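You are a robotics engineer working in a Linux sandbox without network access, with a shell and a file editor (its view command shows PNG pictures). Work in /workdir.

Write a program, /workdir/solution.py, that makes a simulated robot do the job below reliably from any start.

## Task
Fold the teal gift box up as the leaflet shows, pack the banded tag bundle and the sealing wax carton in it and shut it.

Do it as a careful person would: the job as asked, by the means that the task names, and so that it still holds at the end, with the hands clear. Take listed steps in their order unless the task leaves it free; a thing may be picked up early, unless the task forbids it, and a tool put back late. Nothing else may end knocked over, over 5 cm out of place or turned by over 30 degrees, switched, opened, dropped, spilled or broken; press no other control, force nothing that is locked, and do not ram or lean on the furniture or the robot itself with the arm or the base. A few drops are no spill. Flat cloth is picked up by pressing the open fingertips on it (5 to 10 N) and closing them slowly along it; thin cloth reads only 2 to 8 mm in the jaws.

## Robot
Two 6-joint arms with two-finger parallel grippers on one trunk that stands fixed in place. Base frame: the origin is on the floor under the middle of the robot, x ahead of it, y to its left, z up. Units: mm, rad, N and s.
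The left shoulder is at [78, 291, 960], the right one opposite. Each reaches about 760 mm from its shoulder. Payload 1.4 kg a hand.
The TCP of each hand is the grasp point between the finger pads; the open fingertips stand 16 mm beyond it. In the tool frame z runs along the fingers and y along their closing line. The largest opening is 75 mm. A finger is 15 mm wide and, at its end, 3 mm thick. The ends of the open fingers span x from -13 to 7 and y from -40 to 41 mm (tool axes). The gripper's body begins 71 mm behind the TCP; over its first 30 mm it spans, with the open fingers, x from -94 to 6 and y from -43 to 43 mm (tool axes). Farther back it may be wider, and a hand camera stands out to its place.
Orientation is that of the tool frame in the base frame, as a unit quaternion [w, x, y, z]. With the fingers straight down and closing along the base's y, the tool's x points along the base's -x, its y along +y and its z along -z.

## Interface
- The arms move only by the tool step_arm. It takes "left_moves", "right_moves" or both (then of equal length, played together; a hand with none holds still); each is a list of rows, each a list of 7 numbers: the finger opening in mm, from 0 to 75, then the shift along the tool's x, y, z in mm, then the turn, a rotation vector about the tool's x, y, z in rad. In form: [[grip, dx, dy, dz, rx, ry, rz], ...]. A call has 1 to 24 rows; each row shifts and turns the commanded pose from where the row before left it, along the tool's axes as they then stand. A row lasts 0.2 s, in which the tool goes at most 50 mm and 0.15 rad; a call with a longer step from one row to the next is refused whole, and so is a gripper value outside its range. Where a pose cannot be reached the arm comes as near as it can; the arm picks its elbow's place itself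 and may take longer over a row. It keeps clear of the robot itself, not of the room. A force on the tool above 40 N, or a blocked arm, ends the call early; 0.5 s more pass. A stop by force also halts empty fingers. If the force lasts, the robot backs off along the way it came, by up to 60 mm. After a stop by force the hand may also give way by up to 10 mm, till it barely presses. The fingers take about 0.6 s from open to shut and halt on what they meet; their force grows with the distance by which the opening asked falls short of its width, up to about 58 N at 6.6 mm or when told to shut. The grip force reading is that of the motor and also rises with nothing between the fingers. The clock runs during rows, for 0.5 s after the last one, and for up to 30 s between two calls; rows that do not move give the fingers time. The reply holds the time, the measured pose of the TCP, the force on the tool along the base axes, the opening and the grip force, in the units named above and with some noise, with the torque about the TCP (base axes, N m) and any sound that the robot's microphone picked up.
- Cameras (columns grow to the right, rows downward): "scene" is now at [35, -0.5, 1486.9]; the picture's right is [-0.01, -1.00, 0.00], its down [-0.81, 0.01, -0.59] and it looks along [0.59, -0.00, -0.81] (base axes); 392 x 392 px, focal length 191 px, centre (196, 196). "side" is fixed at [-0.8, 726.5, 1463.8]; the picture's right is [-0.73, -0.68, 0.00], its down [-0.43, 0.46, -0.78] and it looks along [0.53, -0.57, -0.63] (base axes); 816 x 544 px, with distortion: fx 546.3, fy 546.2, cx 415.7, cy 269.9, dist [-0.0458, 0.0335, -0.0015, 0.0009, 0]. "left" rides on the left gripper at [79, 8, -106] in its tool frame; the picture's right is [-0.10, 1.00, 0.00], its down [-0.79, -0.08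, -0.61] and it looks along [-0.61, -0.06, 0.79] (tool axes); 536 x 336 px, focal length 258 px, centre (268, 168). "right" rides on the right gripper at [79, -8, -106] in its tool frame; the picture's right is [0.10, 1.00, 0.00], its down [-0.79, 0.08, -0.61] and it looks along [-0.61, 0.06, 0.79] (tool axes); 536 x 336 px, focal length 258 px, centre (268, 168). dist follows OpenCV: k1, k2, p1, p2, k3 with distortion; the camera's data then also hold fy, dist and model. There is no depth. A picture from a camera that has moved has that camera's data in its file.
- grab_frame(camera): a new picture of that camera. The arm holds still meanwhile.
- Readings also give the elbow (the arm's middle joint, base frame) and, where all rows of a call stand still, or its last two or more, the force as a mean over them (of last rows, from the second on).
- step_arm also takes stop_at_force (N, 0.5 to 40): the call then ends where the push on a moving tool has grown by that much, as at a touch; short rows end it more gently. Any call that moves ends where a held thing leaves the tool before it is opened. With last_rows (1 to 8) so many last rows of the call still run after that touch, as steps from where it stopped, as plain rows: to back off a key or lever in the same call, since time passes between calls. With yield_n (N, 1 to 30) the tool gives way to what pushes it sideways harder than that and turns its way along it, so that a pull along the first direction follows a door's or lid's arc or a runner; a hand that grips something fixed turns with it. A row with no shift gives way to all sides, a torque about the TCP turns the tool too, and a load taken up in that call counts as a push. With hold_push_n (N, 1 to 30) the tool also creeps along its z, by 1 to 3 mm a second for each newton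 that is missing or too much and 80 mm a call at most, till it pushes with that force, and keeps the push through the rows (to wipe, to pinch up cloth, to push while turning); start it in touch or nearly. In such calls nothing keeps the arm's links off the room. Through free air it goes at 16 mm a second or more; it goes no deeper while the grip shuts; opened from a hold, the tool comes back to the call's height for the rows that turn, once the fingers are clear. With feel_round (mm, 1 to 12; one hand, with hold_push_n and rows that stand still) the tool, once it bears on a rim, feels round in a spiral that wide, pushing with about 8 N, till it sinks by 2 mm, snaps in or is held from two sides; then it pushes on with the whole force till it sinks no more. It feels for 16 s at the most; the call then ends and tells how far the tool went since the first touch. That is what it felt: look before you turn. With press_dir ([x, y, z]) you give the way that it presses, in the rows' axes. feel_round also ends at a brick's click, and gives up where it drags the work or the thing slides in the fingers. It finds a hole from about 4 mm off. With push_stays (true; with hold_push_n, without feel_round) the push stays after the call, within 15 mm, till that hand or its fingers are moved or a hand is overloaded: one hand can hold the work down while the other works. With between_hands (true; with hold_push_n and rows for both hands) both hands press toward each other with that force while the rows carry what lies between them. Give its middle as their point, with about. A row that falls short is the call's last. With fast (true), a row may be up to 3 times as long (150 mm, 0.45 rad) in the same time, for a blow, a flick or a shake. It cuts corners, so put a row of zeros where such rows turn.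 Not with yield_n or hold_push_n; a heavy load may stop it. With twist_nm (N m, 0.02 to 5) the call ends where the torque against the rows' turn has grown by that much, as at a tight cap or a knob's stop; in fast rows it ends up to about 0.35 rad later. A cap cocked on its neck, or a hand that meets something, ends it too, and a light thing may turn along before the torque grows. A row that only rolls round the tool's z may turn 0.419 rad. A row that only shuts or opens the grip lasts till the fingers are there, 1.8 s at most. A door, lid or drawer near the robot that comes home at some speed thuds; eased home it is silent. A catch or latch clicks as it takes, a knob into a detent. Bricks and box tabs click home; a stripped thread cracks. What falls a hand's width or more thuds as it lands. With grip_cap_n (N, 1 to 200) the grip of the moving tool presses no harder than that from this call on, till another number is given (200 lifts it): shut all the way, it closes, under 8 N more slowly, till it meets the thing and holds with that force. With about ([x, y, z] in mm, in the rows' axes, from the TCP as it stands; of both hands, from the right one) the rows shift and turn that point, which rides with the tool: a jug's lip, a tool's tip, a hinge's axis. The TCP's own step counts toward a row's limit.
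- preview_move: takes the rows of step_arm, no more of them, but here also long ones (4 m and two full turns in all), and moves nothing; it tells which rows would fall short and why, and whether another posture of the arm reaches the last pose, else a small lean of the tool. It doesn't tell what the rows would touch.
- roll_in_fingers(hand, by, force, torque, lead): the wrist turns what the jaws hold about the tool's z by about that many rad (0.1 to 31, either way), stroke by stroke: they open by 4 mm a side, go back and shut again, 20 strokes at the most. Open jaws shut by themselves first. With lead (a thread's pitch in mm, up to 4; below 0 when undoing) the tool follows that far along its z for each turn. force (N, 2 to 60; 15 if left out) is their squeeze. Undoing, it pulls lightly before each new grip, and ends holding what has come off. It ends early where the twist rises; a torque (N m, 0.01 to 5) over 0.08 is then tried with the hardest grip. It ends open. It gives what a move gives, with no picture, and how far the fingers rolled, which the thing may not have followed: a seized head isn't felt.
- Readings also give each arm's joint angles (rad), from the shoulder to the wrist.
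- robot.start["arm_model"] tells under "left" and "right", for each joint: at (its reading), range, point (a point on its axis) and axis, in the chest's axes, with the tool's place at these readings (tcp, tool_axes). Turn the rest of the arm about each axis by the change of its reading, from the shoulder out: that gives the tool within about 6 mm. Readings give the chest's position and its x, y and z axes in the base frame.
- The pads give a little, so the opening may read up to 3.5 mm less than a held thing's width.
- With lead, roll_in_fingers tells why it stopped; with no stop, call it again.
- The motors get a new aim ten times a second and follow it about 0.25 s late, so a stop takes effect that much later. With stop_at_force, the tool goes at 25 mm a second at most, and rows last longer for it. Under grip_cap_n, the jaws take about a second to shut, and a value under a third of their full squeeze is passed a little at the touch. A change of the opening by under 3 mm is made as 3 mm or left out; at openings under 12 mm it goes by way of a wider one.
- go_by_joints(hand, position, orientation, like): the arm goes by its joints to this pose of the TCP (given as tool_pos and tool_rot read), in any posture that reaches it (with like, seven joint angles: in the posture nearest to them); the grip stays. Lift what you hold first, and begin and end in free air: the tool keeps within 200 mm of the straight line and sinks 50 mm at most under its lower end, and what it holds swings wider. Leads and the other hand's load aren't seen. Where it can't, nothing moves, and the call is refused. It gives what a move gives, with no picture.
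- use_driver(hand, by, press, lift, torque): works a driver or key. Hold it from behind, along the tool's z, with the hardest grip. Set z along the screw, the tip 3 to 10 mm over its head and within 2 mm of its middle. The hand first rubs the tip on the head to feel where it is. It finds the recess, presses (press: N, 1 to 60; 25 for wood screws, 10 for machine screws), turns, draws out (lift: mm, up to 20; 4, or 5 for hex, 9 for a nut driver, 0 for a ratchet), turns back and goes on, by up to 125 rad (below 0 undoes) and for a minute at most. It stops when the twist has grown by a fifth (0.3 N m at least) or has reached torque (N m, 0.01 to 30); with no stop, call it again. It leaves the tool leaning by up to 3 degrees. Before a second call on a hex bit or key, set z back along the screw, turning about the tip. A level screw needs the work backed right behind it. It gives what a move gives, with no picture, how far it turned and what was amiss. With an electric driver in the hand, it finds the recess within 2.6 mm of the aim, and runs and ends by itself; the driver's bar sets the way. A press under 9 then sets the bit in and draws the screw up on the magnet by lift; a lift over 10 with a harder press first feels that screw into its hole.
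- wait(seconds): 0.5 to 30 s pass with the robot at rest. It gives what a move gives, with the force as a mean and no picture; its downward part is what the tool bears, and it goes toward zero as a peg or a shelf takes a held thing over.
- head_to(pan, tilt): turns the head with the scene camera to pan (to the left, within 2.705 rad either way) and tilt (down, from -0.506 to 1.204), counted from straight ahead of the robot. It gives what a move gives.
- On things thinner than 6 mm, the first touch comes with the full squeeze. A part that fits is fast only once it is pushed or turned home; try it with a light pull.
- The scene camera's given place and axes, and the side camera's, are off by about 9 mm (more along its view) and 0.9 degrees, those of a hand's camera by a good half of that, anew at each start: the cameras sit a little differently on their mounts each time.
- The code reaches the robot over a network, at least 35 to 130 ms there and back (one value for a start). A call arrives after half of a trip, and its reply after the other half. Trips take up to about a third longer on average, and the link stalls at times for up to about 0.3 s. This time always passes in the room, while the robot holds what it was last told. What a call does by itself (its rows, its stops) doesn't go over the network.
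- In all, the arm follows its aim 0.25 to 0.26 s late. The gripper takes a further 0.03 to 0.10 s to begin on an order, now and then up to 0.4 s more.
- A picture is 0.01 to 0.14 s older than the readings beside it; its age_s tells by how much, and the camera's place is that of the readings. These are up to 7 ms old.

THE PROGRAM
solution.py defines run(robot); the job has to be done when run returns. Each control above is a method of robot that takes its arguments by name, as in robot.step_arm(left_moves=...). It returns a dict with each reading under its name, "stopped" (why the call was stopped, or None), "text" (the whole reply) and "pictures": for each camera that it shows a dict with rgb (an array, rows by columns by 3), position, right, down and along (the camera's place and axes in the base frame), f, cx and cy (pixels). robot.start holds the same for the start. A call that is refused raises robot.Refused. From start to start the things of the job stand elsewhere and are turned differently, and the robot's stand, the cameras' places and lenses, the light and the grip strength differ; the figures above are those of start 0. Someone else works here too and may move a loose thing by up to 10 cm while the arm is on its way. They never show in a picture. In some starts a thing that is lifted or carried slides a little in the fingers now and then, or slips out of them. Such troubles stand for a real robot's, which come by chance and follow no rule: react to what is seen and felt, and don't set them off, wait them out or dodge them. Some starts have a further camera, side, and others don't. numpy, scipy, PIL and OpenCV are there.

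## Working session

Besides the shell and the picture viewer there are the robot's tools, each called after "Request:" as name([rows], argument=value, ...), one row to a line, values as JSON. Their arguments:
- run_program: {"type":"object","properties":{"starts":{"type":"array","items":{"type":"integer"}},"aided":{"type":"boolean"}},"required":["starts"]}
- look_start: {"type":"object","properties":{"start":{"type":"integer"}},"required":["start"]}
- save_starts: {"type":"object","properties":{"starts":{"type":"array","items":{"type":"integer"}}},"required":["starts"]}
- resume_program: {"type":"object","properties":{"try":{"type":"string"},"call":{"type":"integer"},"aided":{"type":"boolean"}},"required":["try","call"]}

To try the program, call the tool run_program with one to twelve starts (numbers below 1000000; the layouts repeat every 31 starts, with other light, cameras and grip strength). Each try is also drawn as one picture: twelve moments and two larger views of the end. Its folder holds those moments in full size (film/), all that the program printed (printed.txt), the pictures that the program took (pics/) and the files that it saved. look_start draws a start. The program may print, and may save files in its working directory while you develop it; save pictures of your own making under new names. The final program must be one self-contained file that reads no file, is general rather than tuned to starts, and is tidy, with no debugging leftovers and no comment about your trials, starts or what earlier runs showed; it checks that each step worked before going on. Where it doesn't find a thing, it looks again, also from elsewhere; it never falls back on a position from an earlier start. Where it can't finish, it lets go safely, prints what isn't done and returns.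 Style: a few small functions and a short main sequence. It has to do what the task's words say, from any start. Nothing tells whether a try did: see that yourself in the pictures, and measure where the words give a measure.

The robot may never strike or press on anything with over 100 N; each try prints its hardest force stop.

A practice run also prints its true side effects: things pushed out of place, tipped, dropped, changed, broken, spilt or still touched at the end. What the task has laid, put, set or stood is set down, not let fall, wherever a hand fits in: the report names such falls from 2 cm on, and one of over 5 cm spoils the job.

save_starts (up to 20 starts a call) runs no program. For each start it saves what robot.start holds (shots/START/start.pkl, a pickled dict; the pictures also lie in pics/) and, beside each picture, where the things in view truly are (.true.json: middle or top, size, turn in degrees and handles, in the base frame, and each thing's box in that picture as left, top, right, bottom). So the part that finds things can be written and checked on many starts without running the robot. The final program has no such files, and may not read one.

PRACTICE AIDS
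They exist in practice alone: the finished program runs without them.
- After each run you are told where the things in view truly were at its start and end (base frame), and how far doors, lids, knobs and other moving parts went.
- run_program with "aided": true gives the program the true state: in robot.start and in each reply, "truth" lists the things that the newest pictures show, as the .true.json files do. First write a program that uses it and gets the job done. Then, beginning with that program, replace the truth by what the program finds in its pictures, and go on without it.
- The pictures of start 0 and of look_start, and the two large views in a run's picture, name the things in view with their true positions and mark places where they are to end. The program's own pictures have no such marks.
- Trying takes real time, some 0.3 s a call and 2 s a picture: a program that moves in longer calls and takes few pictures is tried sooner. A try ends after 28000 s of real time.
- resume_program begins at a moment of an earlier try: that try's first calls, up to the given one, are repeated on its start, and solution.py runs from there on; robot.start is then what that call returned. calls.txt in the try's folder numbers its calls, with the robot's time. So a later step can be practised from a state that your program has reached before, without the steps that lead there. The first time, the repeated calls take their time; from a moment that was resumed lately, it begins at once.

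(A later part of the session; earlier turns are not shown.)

```bash
cd /workdir; cat src/h_front.py src/k_main.py
```

```text
# ---------------------------------------------------------------- the front wall

FRONT = ('front', 'top', 'inner')
LOCKED = {'near': 90, 'far': 90, 'near front ear': 90, 'far front ear': 90, 'front': 90, 'top': 85, 'inner': 95}


# The roll, 0.6 s a line: the lower fingertip's place (inward from the front crease, and up), the hand's tilt, its opening,
# and its push inward and down. The wall is let out a little while the hand bears down, so that the ears sink and don't slip away.
ROLL = np.array([(-18, 32, 67, 75, 3.5, -2), (-11, 35.5, 67, 75, 4.5, -3), (-12.5, 35, 67, 54, 5, -1.5),
                 (-7, 27, 55, 48, 4.5, 2.5), (-16, 19, 48, 51, 3, 6), (-17, 17, 37, 39, 5, 9), (-19, 18.5, 32, 35, 3.5, 8),
                 (-8, 18.5, 18, 32, 3, 7.5), (-4, 21, 2, 27, 5, 8), (-1.5, 21, 5, 21, 4.5, 6.5), (-1.4, 19, 18, 5, 3.5, 5),
                 (-1.4, 20, 18, 0, 1.5, 2.5), (-1.4, 21, 4, 0, 1, 2), (-1.4, 21, -10, 0, 1.5, 2)])


def roll_aims(at, rest):
    """The lower of two leaning fingers pushes the front wall up; the upper one turns the inner wall down over the ears."""
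    lines = np.vstack([(-35 * cos(rest) - HALF * sin(rest), 35 * sin(rest) - HALF * cos(rest), 66, 75, 0, 0), ROLL])
    aims = [at(x, z + HALF, tilt, width, -1, (inward, -down), grip=width * (width > 14))
            for a, b in zip(lines, lines[1:]) for x, z, tilt, width, inward, down in np.linspace(a, b, 4)[1:]]
    first = at(*lines[0, :4], -1, pace=15)
    return dict(above=[first.eased(0, -42, 50)], near=[first.eased(0, -36, 10), first.eased(0, -12, -1), first],
                push=aims[:9], bear=aims[9:21], roll=aims[21:33], pinch=aims[33:],
                free=[*still(at(3, 19, 0, 44), 2), at(3, 76, 0, 44)])


def roll_move(rig):
    def build(**option):
        return roll_aims(across((0, -86.6), 90, **option), max(rig.belief.angles()['front'], 35))
    folds = {**dict.fromkeys(('above', 'near'), {'front': 45, 'top': 45, 'inner': 45}), 'push': {**LOCKED, 'top': 45, 'inner': 45},
             **dict.fromkeys(('bear', 'roll', 'pinch', 'free'), LOCKED)}
    return Move(rig, RIGHT, build, ('base', *FRONT), folds, pinch_move(rig, LEFT, 20, ((0, 20, 40), 0), (0,)),
                along=((0, -12, 12), .001), pitch=(range(-40, 41, 10), .002), flip=FLIPS)


def straighten_move(rig, hand, side):
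    return pinch_move(rig, hand, 3, ((20, 0, 40), 0), (0, 10, 20), [side])


def click_move(rig):
    def build(flip, pitch, lean):
        aim = Aim((0, -83.3, 54 + 7.5 * abs(sin(pitch))), hand_axes(180 * flip, lean, 0, pitch), 36, push=(0, 0, -24), pace=8)
        return dict(above=[aim.eased(0, 0, 28)], press=landing(aim) + still(aim, 4),
                    harder=still(aim.but(push=(0, 0, -31)), 4), free=[aim.eased(), aim.eased(0, 0, 28)])
    return Move(rig, LEFT, build, CREASES, flip=FLIPS, pitch=PITCHES, lean=(range(-20, 21, 10), .004))


def expect_all(rig, angles, spread):
    for name, angle in angles.items():
        rig.belief.expect(name, angle, spread)


def straighten(rig, side):
    """Nudges a side wall upright, as the rising front wall tips it outward."""
    move = max((straighten_move(rig, hand, side) for hand in HANDS), key=lambda one: one.fitness(rig.belief.place[None])[0])
    move.begin()
    if move.take_hold():
        move.let_go()
    rig.belief.expect(SIDES[side], 80, 3)


def roll_over(rig, move):
    """Turns the inner wall down; tells whether it stays."""
    before = rig.belief.angles()
    move.choose()
    straighten(rig, -move.holder.option['side'])
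    move.begin(choose=False)
    rolled = all(move.do(*stages, brace=.7, grip_cap_n=32) for stages in (('above', 'near', 'push'), ('bear',), ('roll',)))
    if rolled and rig.arms[RIGHT].width < 28:
        move.do('pinch', brace=.7, grip_cap_n=200)
    rolled = rolled and 4 < rig.arms[RIGHT].width < 15
    if not rolled:
        back = (*move.aims['roll'][5::-4], *move.aims['bear'][::-4], *move.aims['push'][4::-4], *move.aims['near'][::-1], *move.aims['above'])
        move.aims['free'] = [aim.eased().but(grip=min(aim.opening + 15, 75)) for aim in back]
    move.let_go()
    move.holder.let_go()
    if rolled:
        expect_all(rig, LOCKED, 4)
    else:
        expect_all(rig, {'front': 52, 'top': 50, 'inner': 55, 'near front ear': 78, 'far front ear': 78, 'near': 76, 'far': 76}, 10)
    if not sight(rig, RIGHT, 7, 4):
        expect_all(rig, {name: before[name] for name in FRONT}, 25)
        rig.look('scene')
    return rig.belief.angles()['front'] > 78 and bent(rig, 'top') > 155


def lock_front(rig):
    rig.heard, held = '', None
    for _ in range(4):
        make_room(rig, [roll_move(rig), straighten_move(rig, LEFT, 1)], enough=.03)
        move = roll_move(rig)
        move.holder.costs += [.03 * (option['side'] == held) for option in move.holder.options]
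        if roll_over(rig, move):
            break
        held = move.holder.option['side']
    else:
        raise Trouble('the inner wall does not stay down')
    for attempt in range(4):
        move = click_move(rig)
        move.begin()
        move.do('above', 'press', *['harder'] * (attempt > 0), 'free') or move.let_go()
        sight(rig, move.hand)
        if 'click' in rig.heard:
            return expect_all(rig, LOCKED, 1)
    raise Trouble("the inner wall's tabs do not click home")


# ---------------------------------------------------------------- the job

# Where each hand hovers to learn its own errors from the flat blank: u, v, height, roll.
VIEWS = {RIGHT: [(-40, -130, 110, 0), (30, -120, 70, 55), (-80, -90, 65, -55)],
         LEFT: [(-20, 60, 110, 0), (0, 210, 80, -50), (0, -60, 70, 50), (50, 20, 65, -65)]}


def view_move(rig, hand, u, v, height, roll):
    heading = bearing(rig, hand, u, v)

    def build(lean, nearer):
        return dict(above=[Aim((u - nearer * cos(heading), v - nearer * sin(heading), height), hand_axes(heading + 90 + roll, lean, heading), 75)])
    return Move(rig, hand, build, lean=(range(0, 46, 5), .001), nearer=((0, -40, 40, 80, 120), .0004))


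def survey(rig):
    rig.table = Table(rig, search(rig, (450, 170, 5), (190, 210, 54)))
    for hand, views in VIEWS.items():
        for view in views:
            view_move(rig, hand, *view).begin()
        rig.park(hand)
    picture = rig.picture('scene')
    rig.table = Table(rig, picture if rig.look('scene', picture) else search(rig, rig.belief.place.copy(), (112, 112, 36)))


def front_moves(rig):
    return [roll_move(rig), fold_move(rig, 'top')]


def lid_moves(rig):
    return [crease_move(rig), sweep_move(rig)]


def fold_sides(rig):
    first, second = sorted(SIDES.values(), key=lambda name: -fold_move(rig, name).fitness(rig.belief.place[None])[0])
    fold(rig, first, lambda: [fold_move(rig, second)])
    fold(rig, second, lambda: front_moves(rig))
    fold(rig, first)


def fold_front(rig):
    ears = [name for name in CREASES if name.endswith(' ear')]
    make_room(rig, [ear_move(rig, name) for name in ears], lambda: front_moves(rig), .03)
    fold_ears(rig, ears, lambda: front_moves(rig))
    fold(rig, 'top', lambda: [roll_move(rig)])
    fold(rig, 'front', lambda: [roll_move(rig)])
    lock_front(rig)


def fold_lid(rig):
    names = ['flap', 'far wing', 'near wing', 'far wing']
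    for i, name in enumerate(names):
        fold(rig, name, lambda: [fold_move(rig, later) for later in names[i + 1:3]])


def pack_box(rig):
    pack(rig, lambda: lid_moves(rig))


def shut_box(rig):
    fold_lid(rig)
    fold_ears(rig, ['far back ear', 'near back ear'])
    make_room(rig, lid_moves(rig) + [tuck_move(rig, 32)], enough=.05)
    shut(rig)


def withdraw(rig):
    """Eases off, opens the jaws and takes both hands away."""
    for hand in HANDS:
        T = rig.tool(hand)
        here = Aim(apply(T, FINGERTIPS), T[:3, :3], min(rig.arms[hand].width + 15, 75))
        rig.go({hand: [here, here]}, pose(), grip_cap_n=200)
        rig.rise(hand, 110)
    rig.park(*HANDS)


STEPS = [('find the blank', survey), ('fold up the sides', fold_sides), ('fold in the ears and lock the front wall', fold_front),
         ("fold up the lid's wings and flap", fold_lid), ('pack the tag bundle and the wax carton', pack_box), ('shut the box', shut_box)]


def run(robot):
    rig = Rig(robot)
    for done, (_, step) in enumerate(STEPS):
        try:
            step(rig)
        except (Trouble, robot.Refused) as trouble:
            print(f'Stopped: {trouble}. Not done:', '; '.join(name for name, _ in STEPS[done:]) + '.')
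            break
    else:
        print('The box is folded, packed and shut.')
    with suppress(Trouble, robot.Refused):
        withdraw(rig)
```

```bash
cd /workdir; cat src/d_move.py src/f_plan.py
```

```text
# ---------------------------------------------------------------- moving

APART = 45          # mm that the arms keep between them


class Aim:
    """A point of the tool at a place, with the tool's axes, its opening and the force it pushes with.

    `pace` is in mm a row. `grip` is the opening to ask for where the jaws are to press on something.
    """

    def __init__(self, place, axes, opening, point=FINGERTIPS, push=(0, 0, 0), pace=40, grip=None):
        self.place, self.axes, self.opening, self.grip = vec(*place), axes, opening, grip
        self.point, self.push, self.pace = vec(*point), vec(*push), pace

    def tool(self):
        return pose(self.place - self.axes @ self.point, self.axes)

    def order(self):
        return self.opening if self.grip is None else self.grip

    def balls(self, coarse=False):
        return moved(self.tool(), hand_balls(round(self.opening), coarse))

    def but(self, **changes):
        return Aim(**{**vars(self), **changes})

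    def shifted(self, *by):
        return self.but(place=self.place + by)

    def eased(self, *by):
        """The same without a push, and perhaps shifted."""
        return self.but(place=self.place + (by or 0), push=(0, 0, 0), pace=30)

    def seen_from(self, frame):
        return self.but(place=apply(frame, self.place), axes=frame[:3, :3] @ self.axes, push=frame[:3, :3] @ self.push)


def still(aim, rows):
    """Keeps an aim up for some rows, stirring a little against the joints' friction."""
    return [aim.shifted(0, 0, .3 * (i % 2)) for i in range(rows)]


def landing(aim):
    """Comes down on a spot without a push, which would lead the soft arm astray in the air, and presses only then."""
    touch = aim.eased(0, 0, -3).but(pace=5)
    return [aim.eased(0, 0, 9), touch, touch.shifted(0, 0, -.3), aim.but(push=aim.push * min(1, 5 / norm(aim.push))), aim]


class Arm:
    """Turns wanted joint angles into rows, allowing for the joints' friction and give."""

    def __init__(self, hand):
        self.hand, self.slack, self.bias = hand, np.zeros(6), np.zeros(6)

    def read(self, reply):
        w, *axis = vec(*reply[self.hand + '_tool_rot'])
        turn = 2 * np.arctan2(norm(axis), w) * vec(*axis) / max(norm(axis), 1e-9)
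        self.measured = pose(reply[self.hand + '_tool_pos'], rot(turn))
        self.q, self.width = backward(self.hand, self.measured), reply[self.hand + '_gripper_width']

    def start_afresh(self, lost=True):
        """After a stop the robot's commanded pose is known only roughly, till the next rest in free air."""
        self.wanted, self.command, self.push, self.lost = self.q, self.measured, np.zeros(3), lost

    def bearable(self, q, point, push):
        """As much of a push as the arm can keep up between calls without counting as blocked."""
        lead = forward(self.hand, pushing(self.hand, q, point, push)) - forward(self.hand, q)
        return push * min(1, 82 / max(norm(lead[:3, 3]), 1))

    def command_for(self, q, point, push):
        self.slack = np.clip(self.slack + (q - self.wanted) / .002, -1, 1)
        self.wanted, self.push = q, push
        return forward(self.hand, pushing(self.hand, q, point, push) + STICTION * self.slack + self.bias)

    def rows_needed(self, command, speed):
        D = inv(self.command) @ command
        return int(max(norm(D[:3, 3]) / 49, norm(rotvec(D[:3, :3])) / .148) / speed) + 1

    def rows_to(self, command, count):
        rows = []
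        for left in range(count, 0, -1):
            D = inv(self.command) @ command
            row = np.r_[np.round(D[:3, 3] / left, 1), np.round(rotvec(D[:3, :3]) / left, 3)]
            self.command = self.command @ nudge(row)
            rows.append([float(self.opening), *map(float, row)])
        return rows


class Rig:
    """The robot, with what is known of it and of the box."""

    def __init__(self, robot):
        self.robot, self.arms, self.heard, self.table = robot, {h: Arm(h) for h in HANDS}, '', None
        pictures = robot.start['pictures']
        self.take(robot.start)
        for arm in self.arms.values():
            arm.start_afresh(False)
            arm.opening = 75
        self.given_mounts = {h: inv(self.arms[h].measured) @ camera_pose(pictures[h]) for h in HANDS}
        self.belief = Belief({h: find_mount(pictures[h], h) for h in HANDS})

    def take(self, reply):
        self.reply = reply
        for arm in self.arms.values():
            arm.read(reply)

    def tool(self, hand):
        return self.belief.tool(hand, self.arms[hand].q)

    def aimed(self, hand):
        return self.belief.tool(hand, self.arms[hand].wanted)

    def send(self, rows, options):
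        """Runs rows; tells whether all were done."""
        total = len(next(iter(rows.values())))
        for i in range(0, total, 24):
            self.take(self.robot.step_arm(**{h + '_moves': r[i:i + 24] for h, r in rows.items()}, **options))
            self.heard += str(self.reply.get('heard') or '')
            short = [h for h in rows if self.reply['stopped'] or any(key.startswith(h + ' hand') for key in self.reply)]
            if short:
                for h in short if i + 24 >= total else rows:
                    self.arms[h].start_afresh()
                return False
        return True

    def play(self, path, **options):
        """Runs a list of {hand: (joints, opening, point, push)}; tells whether all of it was done."""
        rows = {h: [] for h in path[0]}
        for i, moment in enumerate(path):
            pause, commands = i == len(path) - 1 or max(map(len, rows.values())) > 20, {}
            for h, (q, opening, point, push) in moment.items():
                arm = self.arms[h]
                arm.opening = np.clip(opening, 0, 75)
                commands[h] = arm.command_for(q, point, arm.bearable(q, point, push) if pause else push)
            count = max(self.arms[h].rows_needed(commands[h], 2 if options.get('fast') else 1) for h in rows)
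            rows = {h: rows[h] + self.arms[h].rows_to(commands[h], count) for h in rows}
            if pause:
                if not self.send(rows, options):
                    return False
                rows = {h: [] for h in rows}
        return True

    def go(self, ways, frame=None, **options):
        """Takes each hand straight through its list of aims, both in step. Aims are in the box's frame unless another is given."""
        frame = self.belief.box() if frame is None else frame
        now, path = {h: (self.aimed(h), self.arms[h].push) for h in ways}, []
        for aims in zip(*ways.values()):
            legs, count = {}, 1
            for h, aim in zip(ways, aims):
                aim, (T, push) = aim.seen_from(frame), now[h]
                start, turn = apply(T, aim.point), rotvec(aim.axes @ T[:3, :3].T)
                count = max(count, norm(aim.place - start) / aim.pace, norm(aim.tool()[:3, 3] - T[:3, 3]) / 40,
                            norm(turn) / min(.12, aim.pace / 250), norm(aim.push - push) / 6)
                legs[h], now[h] = (aim, start, T[:3, :3], turn, push), (aim.tool(), aim.push)
            for t in np.linspace(0, 1, int(np.ceil(count - 1e-3)) + 1)[1:]:
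                path.append({h: (self.belief.joints(h, aim.but(place=start + t * (aim.place - start), axes=rot(t * turn) @ R).tool()),
                                 aim.order(), aim.point, push + t * (aim.push - push))
                             for h, (aim, start, R, turn, push) in legs.items()})
        return self.play(path, **options)

    def outer_share(self, hand, aim):
        """What share of a downward push is borne by the finger that does not hold the aim's point."""
        across = turned(self.tool(hand), -2 * aim.point * (0, 1, 0)) / 1000
        force, torque = (vec(*self.reply[hand + key]) for key in ('_wrist_force', '_wrist_torque'))
        full = np.cross(across, (0, 0, max(force[2], 10)))
        return .5 + torque @ full / (full @ full)

    def off_aim(self, hand, aim):
        """By how much the hand's point lies beyond an aim, in the box's frame."""
        return apply(inv(self.belief.box()) @ self.tool(hand), aim.point) - aim.place

    def touched(self, hand, height):
        """Takes in that a fingertip rests on something so high above the table."""
        arm = self.arms[hand]
        corners = [(x, side * (arm.width / 2 + thick), TIP) for x in (-8, 7) for side in (-1, 1) for thick in (0, 3)]

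        def lowest(x):
            return apply(self.belief.tool(hand, arm.q, x), corners)[:, 2].min() - TABLE
        if abs(lowest(self.belief.x) - height) < 12:
            self.belief.learn(lowest, height, 1)

    def settle(self, hand):
        """Learns from a rest in free air by how much the arm misses its aim."""
        arm = self.arms[hand]
        if arm.lost or abs(arm.wanted - arm.q).max() > .025:
            arm.wanted, arm.command, arm.lost = arm.q, arm.measured @ inv(forward(hand, arm.wanted)) @ arm.command, False
        arm.bias = np.clip(arm.bias + .5 * (arm.wanted - arm.q), -.012, .012)

    def reachable_above(self, hand, T, height):
        """Joint angles with the fingertips above those of T, leant outward as far as the wrist needs."""
        tips = apply(T, FINGERTIPS)
        tips[2] = max(tips[2], TABLE + height)
        out = tips - SHOULDER[hand]
        heading, best = np.degrees(np.arctan2(out[1], out[0])), None
        for lean in (*range(0, 61, 5), *range(-5, -31, -5)):
            q = self.belief.joints(hand, Aim(tips, leaning(lean, heading) @ T[:3, :3], 0).tool())
            if best is None or joint_room(q) > joint_room(best):
                best = q
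            if joint_room(q) > .06:
                break
        return best

    def between(self, hand, start, goal):
        """Joint angles from one posture to another, never lower than the line between both ends."""
        ends = [apply(forward(hand, q), FINGERTIPS) for q in (start, goal)]
        way = []
        for t in np.linspace(0, 1, int(max(abs(goal - start).max() / .2, norm(ends[1] - ends[0]) / 50)) + 2)[1:]:
            q = start + t * (goal - start)
            T = forward(hand, q)
            sunk = (1 - t) * ends[0][2] + t * ends[1][2] - apply(T, FINGERTIPS)[2]
            higher = backward(hand, pose((0, 0, sunk)) @ T)
            way.append(higher if sunk > 1 and joint_room(higher) > .02 else q)
        return way

    def commanded_balls(self, hand):
        arm = self.arms[hand]
        return arm_balls(hand, backward(hand, arm.command), arm.opening)

    def route(self, hand, goal, opening):
        """A way to those joint angles that keeps clear of the robot, the other arm and the box."""
        start, other = self.arms[hand].wanted, self.commanded_balls(OTHER[hand])
        frames, to_box, best = panel_frames(self.belief.angles()), inv(self.belief.box()), (-np.inf, None)

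        def room(q):
            balls, own = arm_balls(hand, q, opening), moved(to_box @ self.belief.tool(hand, q), hand_balls(round(opening), True))
            return min(body_room(hand, balls), gap(balls, other) - APART, box_gap(own, frames) - 8)

        def aside(q, swing, up):
            return self.reachable_above(hand, pose((0, 0, up)) @ self.belief.tool(hand, q - vec(swing, 0, 0, 0, 0, 0)), 0)

        enough = min(room(start), room(goal), 0) - 1
        for swing, up in ((0, 0), (.25, 0), (0, 80), (.5, 40), (.25, 150), (.8, 100), (.5, 220)):
            stops = [start, aside(start, swing, up), aside(goal, swing, up), goal] if swing or up else [start, goal]
            way = [q for a, b in zip(stops, stops[1:]) for q in self.between(hand, a, b)]
            least = min(map(room, way))
            if least > best[0] and min(map(joint_room, way)) > -.02:
                best = (least, way)
            if best[0] > enough:
                break
        return best[1] or [goal]

    def rise(self, hand, height):
        """Lifts a hand straight up if its fingertips are lower than that."""
        if apply(self.aimed(hand), FINGERTIPS)[2] < TABLE + height - 3:
            T = self.belief.tool(hand, self.reachable_above(hand, self.aimed(hand), height))
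            self.go({hand: [Aim(apply(T, FINGERTIPS), T[:3, :3], self.arms[hand].opening)]}, pose())

    def travel(self, hand, aim, height=80, frame=None, gently=False):
        """Takes a hand over the top of the box to rest above an aim."""
        frame = self.belief.box() if frame is None else frame
        goal = self.reachable_above(hand, frame @ aim.tool(), height)
        self.belief.new_posture(hand)
        for _ in range(3):
            self.rise(hand, min(height, 80))
            way = self.route(hand, goal, aim.opening)
            if self.play([{hand: (q, aim.order(), FINGERTIPS, np.zeros(3))} for q in way + way[-1:]], fast=not gently):
                return self.settle(hand)
            self.rise(hand, 130)
        raise Trouble(f'the {hand} arm cannot get through')

    def park(self, *hands):
        for h in hands:
            out = 50 if h == LEFT else -35
            aim = Aim(SHOULDER[h] + (290 * cos(out), 290 * sin(out), -20), hand_axes(90 + out, 20, out), 75)
            if norm(self.aimed(h)[:3, 3] - aim.tool()[:3, 3]) > 30:
                self.travel(h, aim, 190, pose())

    def picture(self, camera):
        picture = dict(self.robot.grab_frame(camera=camera)['pictures'][camera], name=camera)
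        if camera in HANDS:
            picture['joints'] = backward(camera, camera_pose(picture) @ inv(self.given_mounts[camera]))
        picture['arms'] = {h: (arm.q, arm.width) for h, arm in self.arms.items()}
        return self.prepared(picture)

    def prepared(self, picture):
        """Adds to a picture how teal each pixel is, with nan where the robot's own arms may be."""
        hidden, to_camera = np.zeros(picture['rgb'].shape[:2], np.uint8), inv(self.belief.camera(picture))
        for h, (q, width) in picture['arms'].items():
            balls = moved(to_camera @ self.belief.tool(h, q) @ inv(forward(h, q)), arm_balls(h, q, width, False))
            for ball in balls[balls[:, 2] > 50 + balls[:, 3]]:
                radius = (ball[3] + (1.5 if h == picture['name'] else 8)) * picture['f'] * norm(ball[:3]) / ball[2] ** 2
                cv2.circle(hidden, tuple(int(v) for v in project(picture, ball[:3])), int(radius) + 1, 1, -1)
        if picture['name'] in HANDS:
            hidden[int(project(picture, apply(inv(self.belief.mounts[picture['name']]), (8, 0, -63)))[1]):] = 1
        else:
            platform = apply(to_camera, [(x, y, 860) for x, y in ((160, 416), (160, -416), (0, -416), (0, 416))])
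            cv2.fillConvexPoly(hidden, project(picture, platform).astype(np.int32), 1)
        picture['teal'], picture['blue'] = tealness(picture['rgb'])
        picture['teal'][hidden > 0] = np.nan
        return picture

    def look(self, camera, picture=None):
        """Updates the belief from one picture; tells whether the box was seen as believed."""
        return self.belief.see(picture or self.picture(camera), min(apply(self.tool(h), FINGERTIPS)[2] for h in HANDS) > TABLE + 45)
< truncated lines 298-303 >
...26           # so many of a hand's balls belong to its body and camera


class Move:
    """The ways in which a hand could do one thing, perhaps while the other makes the move `holder`.

    build(**option) gives the aims, stage by stage, from 'above' to 'free'. Each choice is a pair: its values
    and their cost per unit. The fingers may meet the panels in `touches`; `folds` tells for some stages which
    creases stand otherwise by their end. A way's score is the arm's room to its limits (rad) less the costs.
    """

    def __init__(self, rig, hand, build, touches=(), folds=(), holder=None, **choices):
        self.rig, self.hand, self.build, self.holder = rig, hand, build, holder
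        self.options = [dict(zip(choices, values)) for values in product(*[values for values, _ in choices.values()])]
        built = [build(**option) for option in self.options]
        self.tools, self.points, self.pushes, balls = (
            np.array([[get(aims[-1]) for aims in stages.values()] for stages in built])
            for get in (Aim.tool, lambda aim: aim.point, lambda aim: aim.push, lambda aim: aim.balls(True)))
        clear = (balls[:, :, :BULK, 2] - balls[:, :, :BULK, 3]).min((1, 2))
        for k, stage in enumerate(built[0]):
            frames = panel_frames({**rig.belief.angles(), **dict(folds).get(stage, {})})
            clear = np.min([clear, box_gap(balls[:, k, :BULK], frames) - 4, box_gap(balls[:, k, BULK:], frames, touches)], 0)
        self.costs = .012 * np.maximum(6 - clear, 0) + [sum(norm(option[key]) * choices[key][1] for key in option) for option in self.options]

    def asked(self, boxes):
        """The joint angles at the end of each stage, and those to ask for there."""
        q = self.rig.belief.joints(self.hand, boxes @ self.tools)
        return q, pushing(self.hand, q, self.points, turned(boxes, self.pushes))

    def scores(self, places):
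        """For each place of the box, the score of each option."""
        hand, boxes = self.hand, flat_pose(*places.T)[:, None, None]
        (q, asked), tools = self.asked(boxes), boxes @ self.tools
        tips = turned(tools, self.points) + tools[..., :3, 3]
        inside = np.minimum(*map(self.rig.table.inside, (tips, tips - turned(tools, self.points * (0, 2, 0)))))
        borne = np.where(self.pushes[..., 2] < -7, inside / 200 + .01, 1)
        room = np.min([joint_room(q), joint_room(asked), borne], 0).min(-1)
        far = np.maximum(norm((tips - SHOULDER[hand])[..., :2], axis=-1).max(-1) - 420, 0)
        costs = self.costs + .0002 * far + .004 * abs(q[..., 0, :] - self.rig.arms[hand].q).max(-1)
        hopeful = (room > -.05) & (costs < .3)
        room[hopeful] = np.minimum(room[hopeful], .05 + body_room(hand, arm_balls(hand, asked[hopeful], 75)).min(-1) / 200)
        return np.minimum(room, .14) - 4 * np.maximum(.04 - room, 0) - costs

    def spaces(self, place, numbers, stages=slice(None)):
        """The balls that the arm fills in the course of some options."""
        asked = self.asked(flat_pose(*place))[1][numbers][:, stages]
        return arm_balls(self.hand, asked, 60)[:, :, 7:].reshape(len(numbers), -1, 4).astype(np.float32)

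    def ways(self, places, tries=3):
        """For each place the best score, the option that has it, and the holder's option that keeps clear of that."""
        if not self.holder:
            return [(own.max(), own.argmax(), None) for own in self.scores(places)]
        found = []
        for place, own, other in zip(places, self.scores(places), self.holder.scores(places)):
            mine, theirs = np.argsort(-own)[:tries], np.argsort(-other)[:60]
            near = np.maximum(APART + 12 - gap(self.spaces(place, mine)[:, None], self.holder.spaces(place, theirs, [0, -2])), 0)
            both = .8 * np.minimum.outer(own[mine], other[theirs]) + .2 * np.maximum.outer(own[mine], other[theirs]) - .004 * near
            i, k = divmod(both.argmax(), len(theirs))
            found.append((both.max(), mine[i], theirs[k]))
        return found

    def fitness(self, places):
        return vec(*[way[0] for way in self.ways(places)])

    def choose(self):
        self.score, own, other = self.ways(self.rig.belief.place[None], 10)[0]
        self.settle_on(own)
        if self.holder:
            self.holder.settle_on(other)

    def settle_on(self, number):
        self.number, self.option, self.space = number, self.options[number], self.spaces(self.rig.belief.place, [number])[0]

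    def rebuild(self):
        self.aims = self.build(**self.option)

    def do(self, *stages, brace=0, **options):
        """Runs some stages. The holder meets that share of their sideways push."""
        ways = {self.hand: [aim for stage in stages for aim in self.aims[stage]]}
        if brace:
            hold = self.holder.aims['hold'][-1]
            ways[self.holder.hand] = [hold.but(push=hold.push - brace * aim.push * (1, 1, 0)) for aim in ways[self.hand]]
        return self.rig.go(ways, **options)

    def insist(self, stage, most, brace=0):
        """Runs a stage aim by aim, pushing harder or softer, by `most` N at most, as the hand lags or leads; gives the last change."""
        aims, more = self.aims[stage], 0
        for aim in aims + aims[-1:] * 3:
            way = aim.push / (norm(aim.push) + 1e-6)
            self.aims['last'] = still(aim.but(push=aim.push + more * way), 1 + (aim is aims[-1]))
            self.do('last', brace=brace)
            slid = self.rig.off_aim(self.holder.hand, self.holder.aims['hold'][-1]) - self.holder.landed
            lag = (slid - self.rig.off_aim(self.hand, aim)) @ way
            if aim is aims[-1] and (abs(lag) < 2.5 or abs(more) >= most):
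                break
            more = np.clip(more + np.clip(.16 * lag, -2.5, 2.5), -most, most)
        return more * way

    def come(self):
        """Brings the hand above its work; tells whether it had far to go."""
        self.rebuild()
        rig, above = self.rig, self.aims['above'][0]
        far = rig.arms[self.hand].lost or abs(rig.belief.joints(self.hand, rig.belief.box() @ above.tool()) - rig.arms[self.hand].q).max() > .3
        if far:
            rig.travel(self.hand, above)
        return far

    def take_hold(self):
        if 'grip' in self.aims:
            self.do('above', 'down', grip_cap_n=200)
            self.do('grip', grip_cap_n=32)
            if not 1 < self.rig.arms[self.hand].width + 3.5 < 14:
                self.let_go()
                return False
            return self.do('hold')
        return self.do('above', 'down', 'hold')

    def let_go(self):
        return self.do('free', grip_cap_n=200) or self.do('free')

    def begin(self, choose=True):
        """Brings the hand above its work and the holder into touch, and makes the aims from a fresh look."""
        holder = self.holder
        for _ in range(4):
            if choose:
                self.choose()
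            if gap(self.rig.commanded_balls(OTHER[self.hand]), self.space) < APART + 4:
                self.rig.park(OTHER[self.hand])
            if self.come() or holder:
                self.do('above', grip_cap_n=200)
                if not sight(self.rig, self.hand, 2, 1):
                    continue
            if holder:
                holder.come()
                if not (holder.take_hold() and sight(self.rig, self.hand, 2, 1)):
                    continue
                holder.landed = self.rig.off_aim(holder.hand, holder.aims['hold'][-1])
            return self.rebuild()
        raise Trouble('the hands do not get to the box')


def across(origin, heading, along, pitch, flip):
    """A maker of aims for jaws that close along x, which runs from `origin` toward `heading`.

    `tilt` swings the fingertips toward +x. `finger` is -1 or 1 for the tip on that side, 0 for the middle.
    """
    frame, s, corner = flat_pose(*origin, heading, 0), -1 if flip else 1, 7.5 * abs(sin(pitch))

    def at(x, z, tilt, width, finger=0, push=(0, 0), pace=40, grip=None):
        return Aim((x - corner * sin(tilt), along, z + corner * cos(tilt)), hand_axes(180 * flip, tilt, 0, pitch * s), width,
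                   (0, finger * s * width / 2, TIP), (push[0], 0, push[1]), pace, grip).seen_from(frame)
    return at


def touching(frames, name, spot, axes, width=0, point=FINGERTIPS, drop=0):
    """The aim at which a finger just touches a panel's outer face near a spot, and the way out from there."""
    back = np.maximum(-frames[name][:3, 2], (-1, -1, 1e-6))
    back /= norm(back)
    place = apply(frames[name], (*spot, 0))
    place[2] = max(place[2] - drop, 5)
    aim = Aim(place + 50 * back, axes, width, point)
    balls, out = aim.balls()[hand_balls(round(width))[:, 1] * point[1] >= 0], 50.
    for _ in range(25):
        free = panel_gap(balls, frames, name)
        if free < .2 or out < -15:
            break
        out, balls = out - free, balls - free * np.r_[back, 0]
    return aim.but(place=place + out * back), back


def bearing(rig, hand, u, v):
    """The heading from a shoulder to a spot, in the box's frame."""
    x, y, _ = apply(inv(rig.belief.box()), SHOULDER[hand])
    return np.degrees(np.arctan2(v - y, u - x))


def press_move(rig, hand, spots, force, folds=()):
    """Shut fingers press on one of the spots, which are given best first."""
    def build(spot, roll, lean, toward):
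        aim = Aim((*spots[spot], 4), hand_axes(heading + 90 + roll, lean, heading + toward), 0, push=(0, 0, -force))
        return dict(above=[aim.eased(0, 0, 72)], down=landing(aim)[:3], hold=landing(aim)[3:], free=[aim.eased(0, 0, 1), aim.eased(0, 0, 72)])
    heading = bearing(rig, hand, *spots[0])
    return Move(rig, hand, build, ('base',) if abs(spots[0][1]) < 80 else ('base', 'back', 'lid'), dict.fromkeys(('down', 'hold'), dict(folds)),
                spot=(range(len(spots)), .002), roll=((-80, -40, 0, 40, 80), 0), lean=((5, 20, 35, 48), .0006), toward=((-35, 0, 35), 0))


def pinch_move(rig, hand, force, alongs, tilts=(), sides=None):
    """The jaws take a side wall and press it down. With tilts for the hand to choose from, they set it upright."""
    def build(side, along, pitch, flip, tilt):
        at, angle = across((94 * side, 0), 90 - 90 * side, along * side, pitch, flip), rig.belief.angles()[SIDES[side]]
        x, tilt = 25 * cos(angle), tilt if tilts else (angle - 90) / 2
        shut, loose = at(0 if tilts else x, 25, tilt, 3, grip=0), at(x + .25 * max(tilt, 0), 25, tilt, 40, pace=25)
        return dict(above=[loose.shifted(0, 0, 50)], down=[loose], grip=still(shut, 4), hold=[shut.but(push=(0, 0, -force))],
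                    free=[shut, loose, loose, loose.eased(0, 0, 50)])
    return Move(rig, hand, build, tuple(SIDES.values()), side=(sides or standing(rig), 0), along=alongs, pitch=PITCHES, flip=FLIPS,
                tilt=(tilts or (0,), .004))


# ---------------------------------------------------------------- moving the box to where the arms reach

SIDES = {1: 'far', -1: 'near'}


def standing(rig):
    return [side for side, name in SIDES.items() if rig.belief.angles()[name] > 60]


def table_room(rig, places):
    """By how much (mm) the box would have more room at each place than it needs from other things and the table's edge."""
    frames, boxes = panel_frames(rig.belief.angles()), flat_pose(*places.T)
    shadow = [apply(frames[name], raised(rim[::4])) for name, rim in RIMS.items()]
    if rig.belief.angles()['front'] < 75:
        shadow.append(raised([(u, -190) for u in (-60, 0, 60)] + [(150, v) for v in (-130, -65, 0, 65, 130)]))
    inside = rig.table.inside(apply(boxes, raised([(-94, -87), (-94, 87), (0, 220)]))) + (15, 15, -35)
    return np.minimum(rig.table.room(apply(boxes, np.vstack(shadow))).min(1) - 12, inside.min(1))


def make_room(rig, needs, wishes=list, enough=.08):
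    """Moves the box if the needed moves are hard where it lies, to where they, and the wished ones, are easier. Tells whether it did."""
    here = rig.belief.place.copy()
    room = table_room(rig, here[None])[0]
    if room > -6 and min(move.fitness(here[None])[0] for move in needs) > enough:
        return False
    shifts = product(range(-120, 121, 30), range(-200, 201, 40), range(-54, 55, 18) if standing(rig) else (0,))
    shifts = np.array(sorted(shifts, key=norm))
    fits = [table_room(rig, here + t * shifts) > min(room - 2, 0) * (t < 1) for t in (.33, .67, 1)]
    shifts = shifts[np.all(fits, 0) | ~shifts.any(1)]
    effort = abs(shifts) @ (.00005, .00005, .00015)
    effort[0] = .01 * max(-room - 6, 0) - .015
    promise = np.min([move.scores(here + shifts).max(1) for move in needs], 0) - effort
    best = np.unique(np.r_[0, np.argsort(-promise)[:30]])
    places = here + shifts[best]
    value = np.min([move.fitness(places) for move in needs], 0) - effort[best]
    for move in wishes():
        value += .2 * np.clip(move.fitness(places), -.05, .1)
    movers = ([pinch_move(rig, hand, 0, ((0, -35, 35), .0003)) for hand in HANDS] if standing(rig) else
              [press_move(rig, LEFT, [(0, 40), (-40, 40), (40, 40)], 7.5)])
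    carried = np.hstack([mover.scores(places) for mover in movers])
    carried = np.minimum(carried, carried[0])
    value[1:] += np.minimum(carried[1:].max(1), 0)
    if value.argmax():
        which, number = divmod(carried[value.argmax()].argmax(), len(movers[0].options))
        movers[which].settle_on(number)
        rig.park(OTHER[movers[which].hand])
        for _ in range(3):
            shift_box(rig, movers[which], places[value.argmax()])
            if norm((rig.belief.place - places[value.argmax()])[:2]) < 22:
                break
    return value.argmax() > 0


def shift_box(rig, mover, goal):
    """Slides the box over the table, by a side wall or under a pressing finger."""
    belief, hand = rig.belief, mover.hand
    mover.begin(choose=False)
    if not mover.take_hold():
        return
    start, hold, before = belief.place.copy(), mover.aims['hold'][-1], rig.tool(hand)
    held = hold.place + rig.off_aim(hand, hold)
    toward = np.r_[(goal - start)[:2], 0] / norm((goal - start)[:2] + 1e-6)
    carried = 1 if 'grip' in mover.aims else .69        # card under a pressing finger lags behind
    goal = start + (goal - start) / carried * (1, 1, 'grip' in mover.aims)
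    drag = -.6 * hold.push[2] * toward
    way = [hold.seen_from(flat_pose(*(start + t * (goal - start)))) for t in (.05, .25, .5, .75, 1)]
    rig.go({hand: [aim.but(push=aim.push + drag, pace=18) for aim in way] + way[-1:]}, pose())
    D = rig.tool(hand) @ inv(before)
    belief.place[2] += np.degrees(np.arctan2(D[1, 0] - D[0, 1], D[0, 0] + D[1, 1])) * ('grip' in mover.aims)
    belief.place[:2] += carried * (apply(rig.tool(hand), hold.point) - apply(belief.box(), held))[:2]
    mover.let_go()
    if 'grip' in mover.aims:
        belief.expect(SIDES[mover.option['side']], 80, 3)
    sight(rig, hand, 8 / carried, 4 / carried)
```

```bash
cd /workdir; cat src/g_fold.py src/j_shut.py
```

```text
# ---------------------------------------------------------------- creasing panels with one hand

# The crease's middle, the heading outward, the panel's length, the angle to fold to, and the angle that has to stay.
FOLDS = {'far': ((94, 0), 0, 51.2, 150, 78), 'near': ((-94, 0), 180, 51.2, 150, 78),
         'top': ((0, -137.6), -90, 54.4, 162, 84), 'front': ((0, -86.6), -90, 58, 86, 41), 'flap': ((0, 300.6), 90, 42.4, 110, 55),
         'far wing': ((89.6, 235), 0, 42.9, 168, 87), 'near wing': ((-89.6, 235), 180, 42.9, 168, 87)}


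DIP = -3.3          # the tilt at which both open fingertips should meet the table


def bent(rig, name):
    """How far a panel stands up; the two creases at the top of the front wall count as one."""
    angles = rig.belief.angles()
    return angles[name] + (angles['inner'] if name == 'top' else 0)


def expect_bent(rig, name, angle, spread):
    if name == 'top':
        rig.belief.expect('top', .4 * angle, 4 + .12 * angle)
        name, angle = 'inner', .6 * angle
    if name == 'front':
        rig.belief.loosen(('near', 'far', 'near front ear', 'far front ear', 'inner'), 4)
    rig.belief.expect(name, angle, spread)


def lift_aims(at, angle, length, goal, tilt, dip):
    """One finger pins the card inside the crease, the other clamps the panel's edge, and the hand tips about the first."""
    edge = length * cos(angle) + HALF * sin(angle)
    inset = min((67 if angle < 12 else 69) - edge, 30)
    wide, grip = min(75, inset + edge + 9), inset * cos(tilt) + length * max(cos(goal - tilt), 0) + HALF

    def pinned(tilt, force, grip=grip, pace=40, width=inset + edge):
        return at(-inset, 2, tilt, width, -1, (0, -force), pace, grip)
    down = pinned(dip, 25, None, width=wide)
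    return dict(above=[at(9 - inset, 70, 0, wide, -1)], land=[at(9 - inset, 28, dip, wide, -1), *landing(down)], level=still(down, 2),
                grip=still(pinned(dip + 1.2 * (angle > 12), 25), 6),
                fold=[pinned(dip + 3, 25), pinned(tilt, 25, pace=22), *still(pinned(tilt, 25), 3)],
                free=[pinned(tilt, 22, 75), pinned(tilt - 5, 12, 75), at(-inset, 7, tilt - 10, 75, -1), at(-inset - 4, 70, 5, 75, -1)])


def overfold_aims(at, angle, length, goal):
    """One finger pins the card far inside the crease; the other draws the standing panel over, its tip on an arc."""
    inset = min(max(52, length + 3), 68 - length * cos(angle) - HALF * sin(angle))
    arc = [(inset + .58 * inset * cos(a) + HALF * sin(a), .58 * inset * sin(a) - HALF * cos(a) - HALF) for a in np.linspace(58, goal, 9)]
    arc = [(np.degrees(np.arctan2(z, x)), min(np.hypot(x, z), 75)) for x, z in arc]
    way = [tuple(np.array((3, 75)) * (1 - t) + np.array(arc[0]) * t) for t in (.33, .67)] + arc

    def pinned(tilt, width, force, pace=40):
        return at(-inset, 2, tilt, width, -1, (0, -force), pace, width - 1.5 * (force > 20 and width < 72))
    return dict(above=[at(-inset, 70, 3, 75, -1)], land=landing(pinned(3, 75, 20)),
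                fold=[pinned(*step, 21 + i, 15) for i, step in enumerate(way[:7])],
                more=[pinned(*step, 27, 25) for step in way[7:]] + still(pinned(*way[-1], 27), 13),
                free=[pinned(*way[7], 18), pinned(*way[4], 10), pinned(15, 75, 4), at(-inset, 10, 10, 75, -1), at(-inset, 70, 5, 75, -1)])


def fold_move(rig, name, lifting=False):
    origin, heading, length, goal, _ = FOLDS[name]
    lifting = lifting or bent(rig, name) < 38 or name == 'front'

    def build(along, pitch, flip, less, dip=DIP):
        at, angle = across(origin, heading, along, pitch, flip), bent(rig, name)
        return lift_aims(at, angle, length, goal, 44 - less, dip) if lifting else overfold_aims(at, angle, length, goal)
    slide = 35 if name in ('far', 'near', 'flap') else 15
    touches = [other for other in PANELS if name in lineage(other)] + [PANELS[name][0]]
    return Move(rig, LEFT, build, touches, along=((0, -slide, slide), .0004),
                pitch=PITCHES, flip=FLIPS, less=((0, 8, 15) if lifting else (0,), .002))


def level(move, dip):
    """Tips the hand till the outer finger rests on the table too."""
    for _ in range(4):
        if dip != DIP:
            move.aims = move.build(**move.option, dip=dip)
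            move.do('level')
        if move.rig.outer_share(move.hand, move.aims['level'][0]) > .1:
            return
        dip -= 1.2


def fold(rig, name, wishes=list):
    """Folds a panel again and again till it stays far enough up."""
    goal, enough = FOLDS[name][3:]
    misses, stiff = 0, name == 'top'        # it takes a hard lift at the corner to break both creases at the top
    for cycle in range(12):
        before = bent(rig, name)
        if before > enough - 1.5 * misses * (before > enough - 8):
            return
        move = fold_move(rig, name, stiff and before < 62)
        stiff = stiff and before < 28
        make_room(rig, [move], wishes, .02 if cycle else .05)
        move.begin()
        done = move.do('above', 'land', grip_cap_n=200)
        if done and 'grip' in move.aims:
            if before < 28:
                level(move, DIP - misses % 3)
            move.do('grip', grip_cap_n=13 if before < 28 else 26)
            done = move.do('fold', 'free', grip_cap_n=15 if before < 28 else 26)
            expect_bent(rig, name, min(1.2 * before + 20, SET * goal), 15)
        elif done:
            done = move.do('fold', 'more', 'free', grip_cap_n=45)
            expect_bent(rig, name, max(before, SET * goal), 12)
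        if not done:
            rig.go({move.hand: [aim.eased() for aim in move.aims['free'][-2:]]}, grip_cap_n=200)
        sight(rig, move.hand, 7, 2.5)
        misses += bent(rig, name) < before + 4
    if bent(rig, name) < enough - 8:
        raise Trouble(f'the {name} crease does not stay folded')


# ---------------------------------------------------------------- the ears

EARS = {'front': (RIGHT, -1, 138, 66), 'back': (LEFT, 1, 160, 84)}      # the hand, the sign of v, the angle to fold to, the angle that has to stay


def ear_aims(frames, name, rest, steps, axes):
    """The edge of one open finger swings the ear in; then the jaws squeeze it toward the side wall."""
    side, t = PANELS[name][0], EARS[name.split()[1]][1]
    s, push, squeeze = 1 if side == 'far' else -1, [], []
    outer = np.sign(axes[0, 1]) * s
    point, balls = (0, -outer * 31, TIP), hand_balls(62)[BULK:]
    finger = (balls[balls[:, 1] * outer < 0, :3] - point) @ axes.T
    finger = finger[finger[:, 2] < 22]
    for angle in steps:
        along, inward = t * frames[angle][name][:3, 1], frames[angle][name][:3, 2]
        lead = finger[(finger @ (inward - .3 * along)).argmax()]
        aim, back = touching(frames[angle], name, (118 * s, t * (83.3 + 45 - lead @ along)), axes, 62, point)
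        if not push:
            push.append(aim.shifted(*12 * back))
        if angle <= max(110, rest):
            push.append(aim.but(push=-back * 1.3 * np.clip(1.5 * (angle - rest), 0, .65 * angle + 8) / 45, pace=15))
            continue
        for _ in range(2):
            other = aim.balls()[BULK:][outer * hand_balls(round(aim.opening))[BULK:, 1] > 0]
            width = np.clip(aim.opening - panel_gap(other, frames[angle], side), 4, 62)
            aim = aim.but(opening=width, point=(0, -outer * width / 2, TIP), pace=15)
        squeeze.append(aim)
    return dict(above=[push[0].shifted(0, 0, 52)], down=push[:1], push=push[1:], squeeze=squeeze + still(squeeze[-1], 10),
                free=[aim.eased() for aim in (*squeeze[::-1], *push[:0:-1][:2])] + [push[-2].eased(0, 0, 55)])


def ear_move(rig, name):
    (hand, t, last, _), s = EARS[name.split()[1]], 1 if 'far' in name else -1

    @lru_cache(None)
    def swung(angles):
        rest = dict(angles)[name]
        steps = [rest] + [a for a in (25, 50, 70, 90, 110, 122, 135, 148) if rest + 5 < a < last - 4] + [last]
        return {a: panel_frames({**dict(angles), name: a}) for a in steps}, rest, steps

    def build(flip, yaw, lean, pitch):
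        frames, rest, steps = swung(tuple(rig.belief.angles().items()))
        return ear_aims(frames, name, rest, steps, hand_axes(180 - 180 * flip + yaw, lean, yaw, pitch))
    holder = press_move(rig, OTHER[hand], [(0, -45 * t), (-40 * s, -45 * t), (-40 * s, 0)], 13)
    return Move(rig, hand, build, (name, PANELS[name][0]), holder=holder, flip=((0, 1), .02 * (t < 0)), yaw=((0, -22, 22), .001),
                lean=((0, -10, 12), .002), pitch=((0, -15, 15, -30, 30), .0015))


def fold_ears(rig, names, wishes=list):
    for name in names:
        (_, _, last, enough), side, tried = EARS[name.split()[1]], PANELS[name][0], []
        for attempt in range(4):
            if rig.belief.angles()[name] > enough - 2 * attempt:
                break
            move = ear_move(rig, name)
            move.costs[tried] += .03
            make_room(rig, [move], wishes, .02 - .03 * attempt)
            move.begin()
            tried.append(move.number)
            move.do('above', 'down', 'push', 'squeeze', grip_cap_n=14)
            reached = norm(rig.off_aim(move.hand, move.aims['squeeze'][-1])) < 10
            move.let_go()
            rig.belief.expect(name, SET * last if reached else rig.belief.angles()[name], 14 if reached else 25)
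            rig.belief.expect(side, rig.belief.angles()[side], 3)
            move.holder.let_go()
            sight(rig, move.hand)
        if rig.belief.angles()[name] < enough - 10:
            raise Trouble(f'the {name} does not stay folded in')


# ---------------------------------------------------------------- the lid

def lid_frames(rig, back, lid, **others):
    return panel_frames({**rig.belief.angles(), 'back': back, 'lid': lid, **others})


def slope(rig):
    """How far the lid is from lying flat on the box."""
    return 180 - rig.belief.angles()['back'] - rig.belief.angles()['lid']


def crease_move(rig):
    """The jaws take the flap and swing the lid up while the back wall is held down."""
    def build(pitch, flip):
        at, angles = across((0, 0), 90, 0, pitch, flip), rig.belief.angles()

        def on_flap(lid, width, radius=14, grip=None):
            _, v, z = apply(lid_frames(rig, 0, lid)['flap'], (0, 300.6 + radius, 0))
            return at(v, z, min(lid + angles['flap'] - 90, 25), width, pace=30, grip=grip)
        rest = angles['lid']
        swing = [on_flap(lid, 3, grip=0) for lid in (15, 30, 45, 65) if lid > rest + 5]
        return dict(above=[on_flap(rest, 36, 75)], down=[on_flap(rest, 36)], grip=[on_flap(rest, 3, grip=0)], swing=swing + still(swing[-1], 11),
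                    free=[on_flap(50, 3, grip=0), on_flap(32, 3, grip=0), on_flap(32, 40), on_flap(32, 40), on_flap(30, 40, 75)])
    return Move(rig, LEFT, build, ('flap', 'lid'), {'swing': {'lid': 65}, 'free': {'lid': 28}},
                press_move(rig, RIGHT, [(0, 116), (-30, 116), (30, 116)], 9, {'lid': 65}), pitch=PITCHES, flip=FLIPS)


def crease_lid(rig):
    for _ in range(3):
        move = crease_move(rig)
        move.begin()
        move.do('above', 'down', grip_cap_n=200)
        move.do('grip', grip_cap_n=25)
        if 0 < rig.arms[LEFT].width + 3.5 < 12:
            move.do('swing', 'free') or move.let_go()
        else:
            rig.go({LEFT: move.aims['down'] * 2 + move.aims['above']})
        move.holder.let_go()
        expect_all(rig, {'back': 2, 'lid': 22}, 9)
        sight(rig, LEFT, 5, 2.5)
        if rig.belief.angles()['lid'] > 15:
            return
    raise Trouble("the lid's crease does not stay folded")


def on_lid(rig, axes, back, lid, reach, force=0, pace=15):
    """A shut fingertip on the lid's outer face, `reach` beyond its crease."""
    aim, _ = touching(lid_frames(rig, back, lid), 'lid', (0, 137.6 + reach), axes, drop=np.clip((65 - back - lid) * .6, 0, 22))
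    return aim.but(push=force * vec(0, -sin(back + lid), cos(back + lid)), pace=pace)


def sweep_move(rig):
    """A finger slips under the lid and pushes it over near its crease, so that the back wall rises first."""
    def build(pitch, flip):
        def at(back, lid, reach, tilt, force, pace=15):
            return on_lid(rig, hand_axes(90 + 180 * flip, tilt, -90, pitch * (1 - 2 * flip)), back, lid, reach, force, pace)
        back, lid = rig.belief.angles()['back'], rig.belief.angles()['lid']
        steps = [(12, 35, 130, 48, 0, 25), (28, 40, 110, 48, 1, 25), (42, 30, 50, 48, 2, 25), (55, 30, 16, 48, 3), (72, 32, 14, 48, 4), (90, 32, 14, 48, 5)]
        swing = [at(*step) for step in steps if step[0] > min(back + 5, 80)]
        first = at(back, lid, 140 if back < 20 else 25, 48, 0, 25)
        return dict(above=[first.eased(0, 40, 25)], near=[first.eased(0, 25, 0), first], swing=swing + still(swing[-1], 5),
                    enter=[at(90, 45, 28, 42, 4, 8), at(90, 56, 34, 35, 4.5, 6)], hold=[at(88, 60, 34, 28, 0, 6).but(push=(0, -.5, -5.5))],
                    down=[at(88, lid, 34, 28, 0, 6).but(push=(0, -1, -force)) for lid, force in ((72, 7), (80, 8), (83, 9), (90, 9))])
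    folds = {'swing': {'back': 90, 'lid': 32}, **dict.fromkeys(('enter', 'hold'), {'back': 90, 'lid': 56}), 'down': {'back': 90, 'lid': 90}}
    return Move(rig, LEFT, build, ('back', 'lid', 'flap'), folds, backstop(rig), pitch=(range(-45, 46, 15), .002), flip=FLIPS)


def backstop(rig):
    """Two open fingertips stand against the front wall."""
    def build(flip, lean, toward):
        aim, _ = touching(panel_frames(rig.belief.angles()), 'front', (0, -117), hand_axes(180 * flip, lean, 90 + toward), 66)
        return dict(above=[aim.eased(0, -16, 50)], down=[aim.eased(0, -14, 0)], hold=[aim.shifted(0, -1, 0).but(pace=8)],
                    free=[aim.eased(0, -22, 4), aim.eased(0, -50, 70)])
    return Move(rig, RIGHT, build, FRONT, flip=FLIPS, lean=((45, 52), 0), toward=((0, -15, 15, -30, 30), .003))


def tuck_move(rig, start=None):
    """A shut fingertip bends the flap in and guides it down behind the front wall; then it presses the lid home."""
    def build(flip, pitch, toward):
        axes, rest, high = hand_axes(90 + 180 * flip, 52, 90 + toward, pitch), rig.belief.angles()['flap'], start or np.clip(slope(rig), 20, 45)

        def at(rise, flap):
            aim, back = touching(lid_frames(rig, 89, 91 - rise, flap=flap), 'flap', (0, 326.6), axes)
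            hinge = vec(0, 86.6, 52.4) - aim.place
            return aim.but(push=hinge / norm(hinge) * 3 * max(flap - rest, 0) / 26, pace=8), back
        first, back = at(high, rest)
        down = [at(20, 105)[0], at(12, 101)[0]]
        home = Aim((0, -50, 58), axes, 0, push=(0, 0, -8), pace=8)
        bend = [at(high - i, flap)[0] for i, flap in enumerate((85, 97, 106), 1)]
        return dict(above=[first.eased(*45 * back)], push=[first.eased(*10 * back), first, *bend[:-1]], bent=bend[-1:],
                    down=down + [down[1].eased(0, -10, 2)], over=[down[1].eased(0, -25, 40)], home=[home.eased(0, 0, 30), *landing(home), *still(home, 4)],
                    free=[home.eased(), home.eased(0, -60, 75)])
    folds = {stage: {'back': 89, 'lid': lid} for stage, lid in (('above', 58), ('push', 60), ('bent', 60), ('down', 80), ('over', 85), ('home', 90), ('free', 90))}
    return Move(rig, RIGHT, build, ('lid', 'flap'), folds, flip=FLIPS, pitch=((0, -15, 15), .002), toward=((0, -15, 15, -30, 30), .002))


def lower_lid(rig):
    """Swings the lid over till it stands a little open under the left finger; gives that move."""
    sweep = sweep_move(rig)
    sweep.begin()
    sweep.do('above', 'near', 'swing', 'enter', 'hold', brace=.7)
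    sweep.holder.let_go()
    rig.belief.expect('back', 88, 4)
    rig.belief.expect('lid', 57, 10)
    return sweep


def tuck_in(rig, sweep):
    tuck = tuck_move(rig)
    tuck.choose()
    tuck.come()
    for _ in range(5):
        tuck.rebuild()
        tuck.do('above')
        rig.belief.unsettle(4, 2)
        if not (rig.look(RIGHT) or rig.look('scene')) or 22 < slope(rig) < 40:
            break
        hold = sweep.aims['hold'][-1]
        sweep.aims['hold'] = still(hold.but(push=hold.push - (0, 0, np.clip(.09 * (slope(rig) - 31), -1.5, 1.5))), 3)
        sweep.do('hold')
        rig.belief.expect('lid', rig.belief.angles()['lid'] + .5 * (slope(rig) - 31), 8)
    tuck.rebuild()
    tuck.holder, sweep.landed = sweep, rig.off_aim(LEFT, sweep.aims['hold'][-1])
    tuck.do('above', 'push', brace=.5)
    more = tuck.insist('bent', 3, .5)
    down = [aim.but(push=aim.push + more * aim.push.any()) for aim in tuck.aims['down']]
    rig.go({LEFT: sweep.aims['down'][:3], RIGHT: down})
    sweep.aims['hold'] = sweep.aims['down'][3:]
    tuck.do('over', 'home', brace=.01)
    last = sweep.aims['hold'][-1]
    rig.go({LEFT: [last.eased(), last.eased(0, 50, 85)], RIGHT: tuck.aims['free']})


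def shut(rig):
    crease_lid(rig)
    for _ in range(4):
        make_room(rig, [sweep_move(rig), tuck_move(rig, 32)], enough=.02)
        tuck_in(rig, lower_lid(rig))
        rig.take(rig.robot.wait(seconds=2))
        expect_all(rig, {'near wing': 92, 'far wing': 92, 'flap': 90}, 4)
        rig.belief.expect('back', 85, 7)
        rig.belief.expect('lid', 78, 15)
        sight(rig, RIGHT, 5, 2.5)
        if slope(rig) < 8:
            return
        rig.belief.expect('flap', 68, 8)
        sight(rig, RIGHT)
    raise Trouble('the lid does not stay shut')
```

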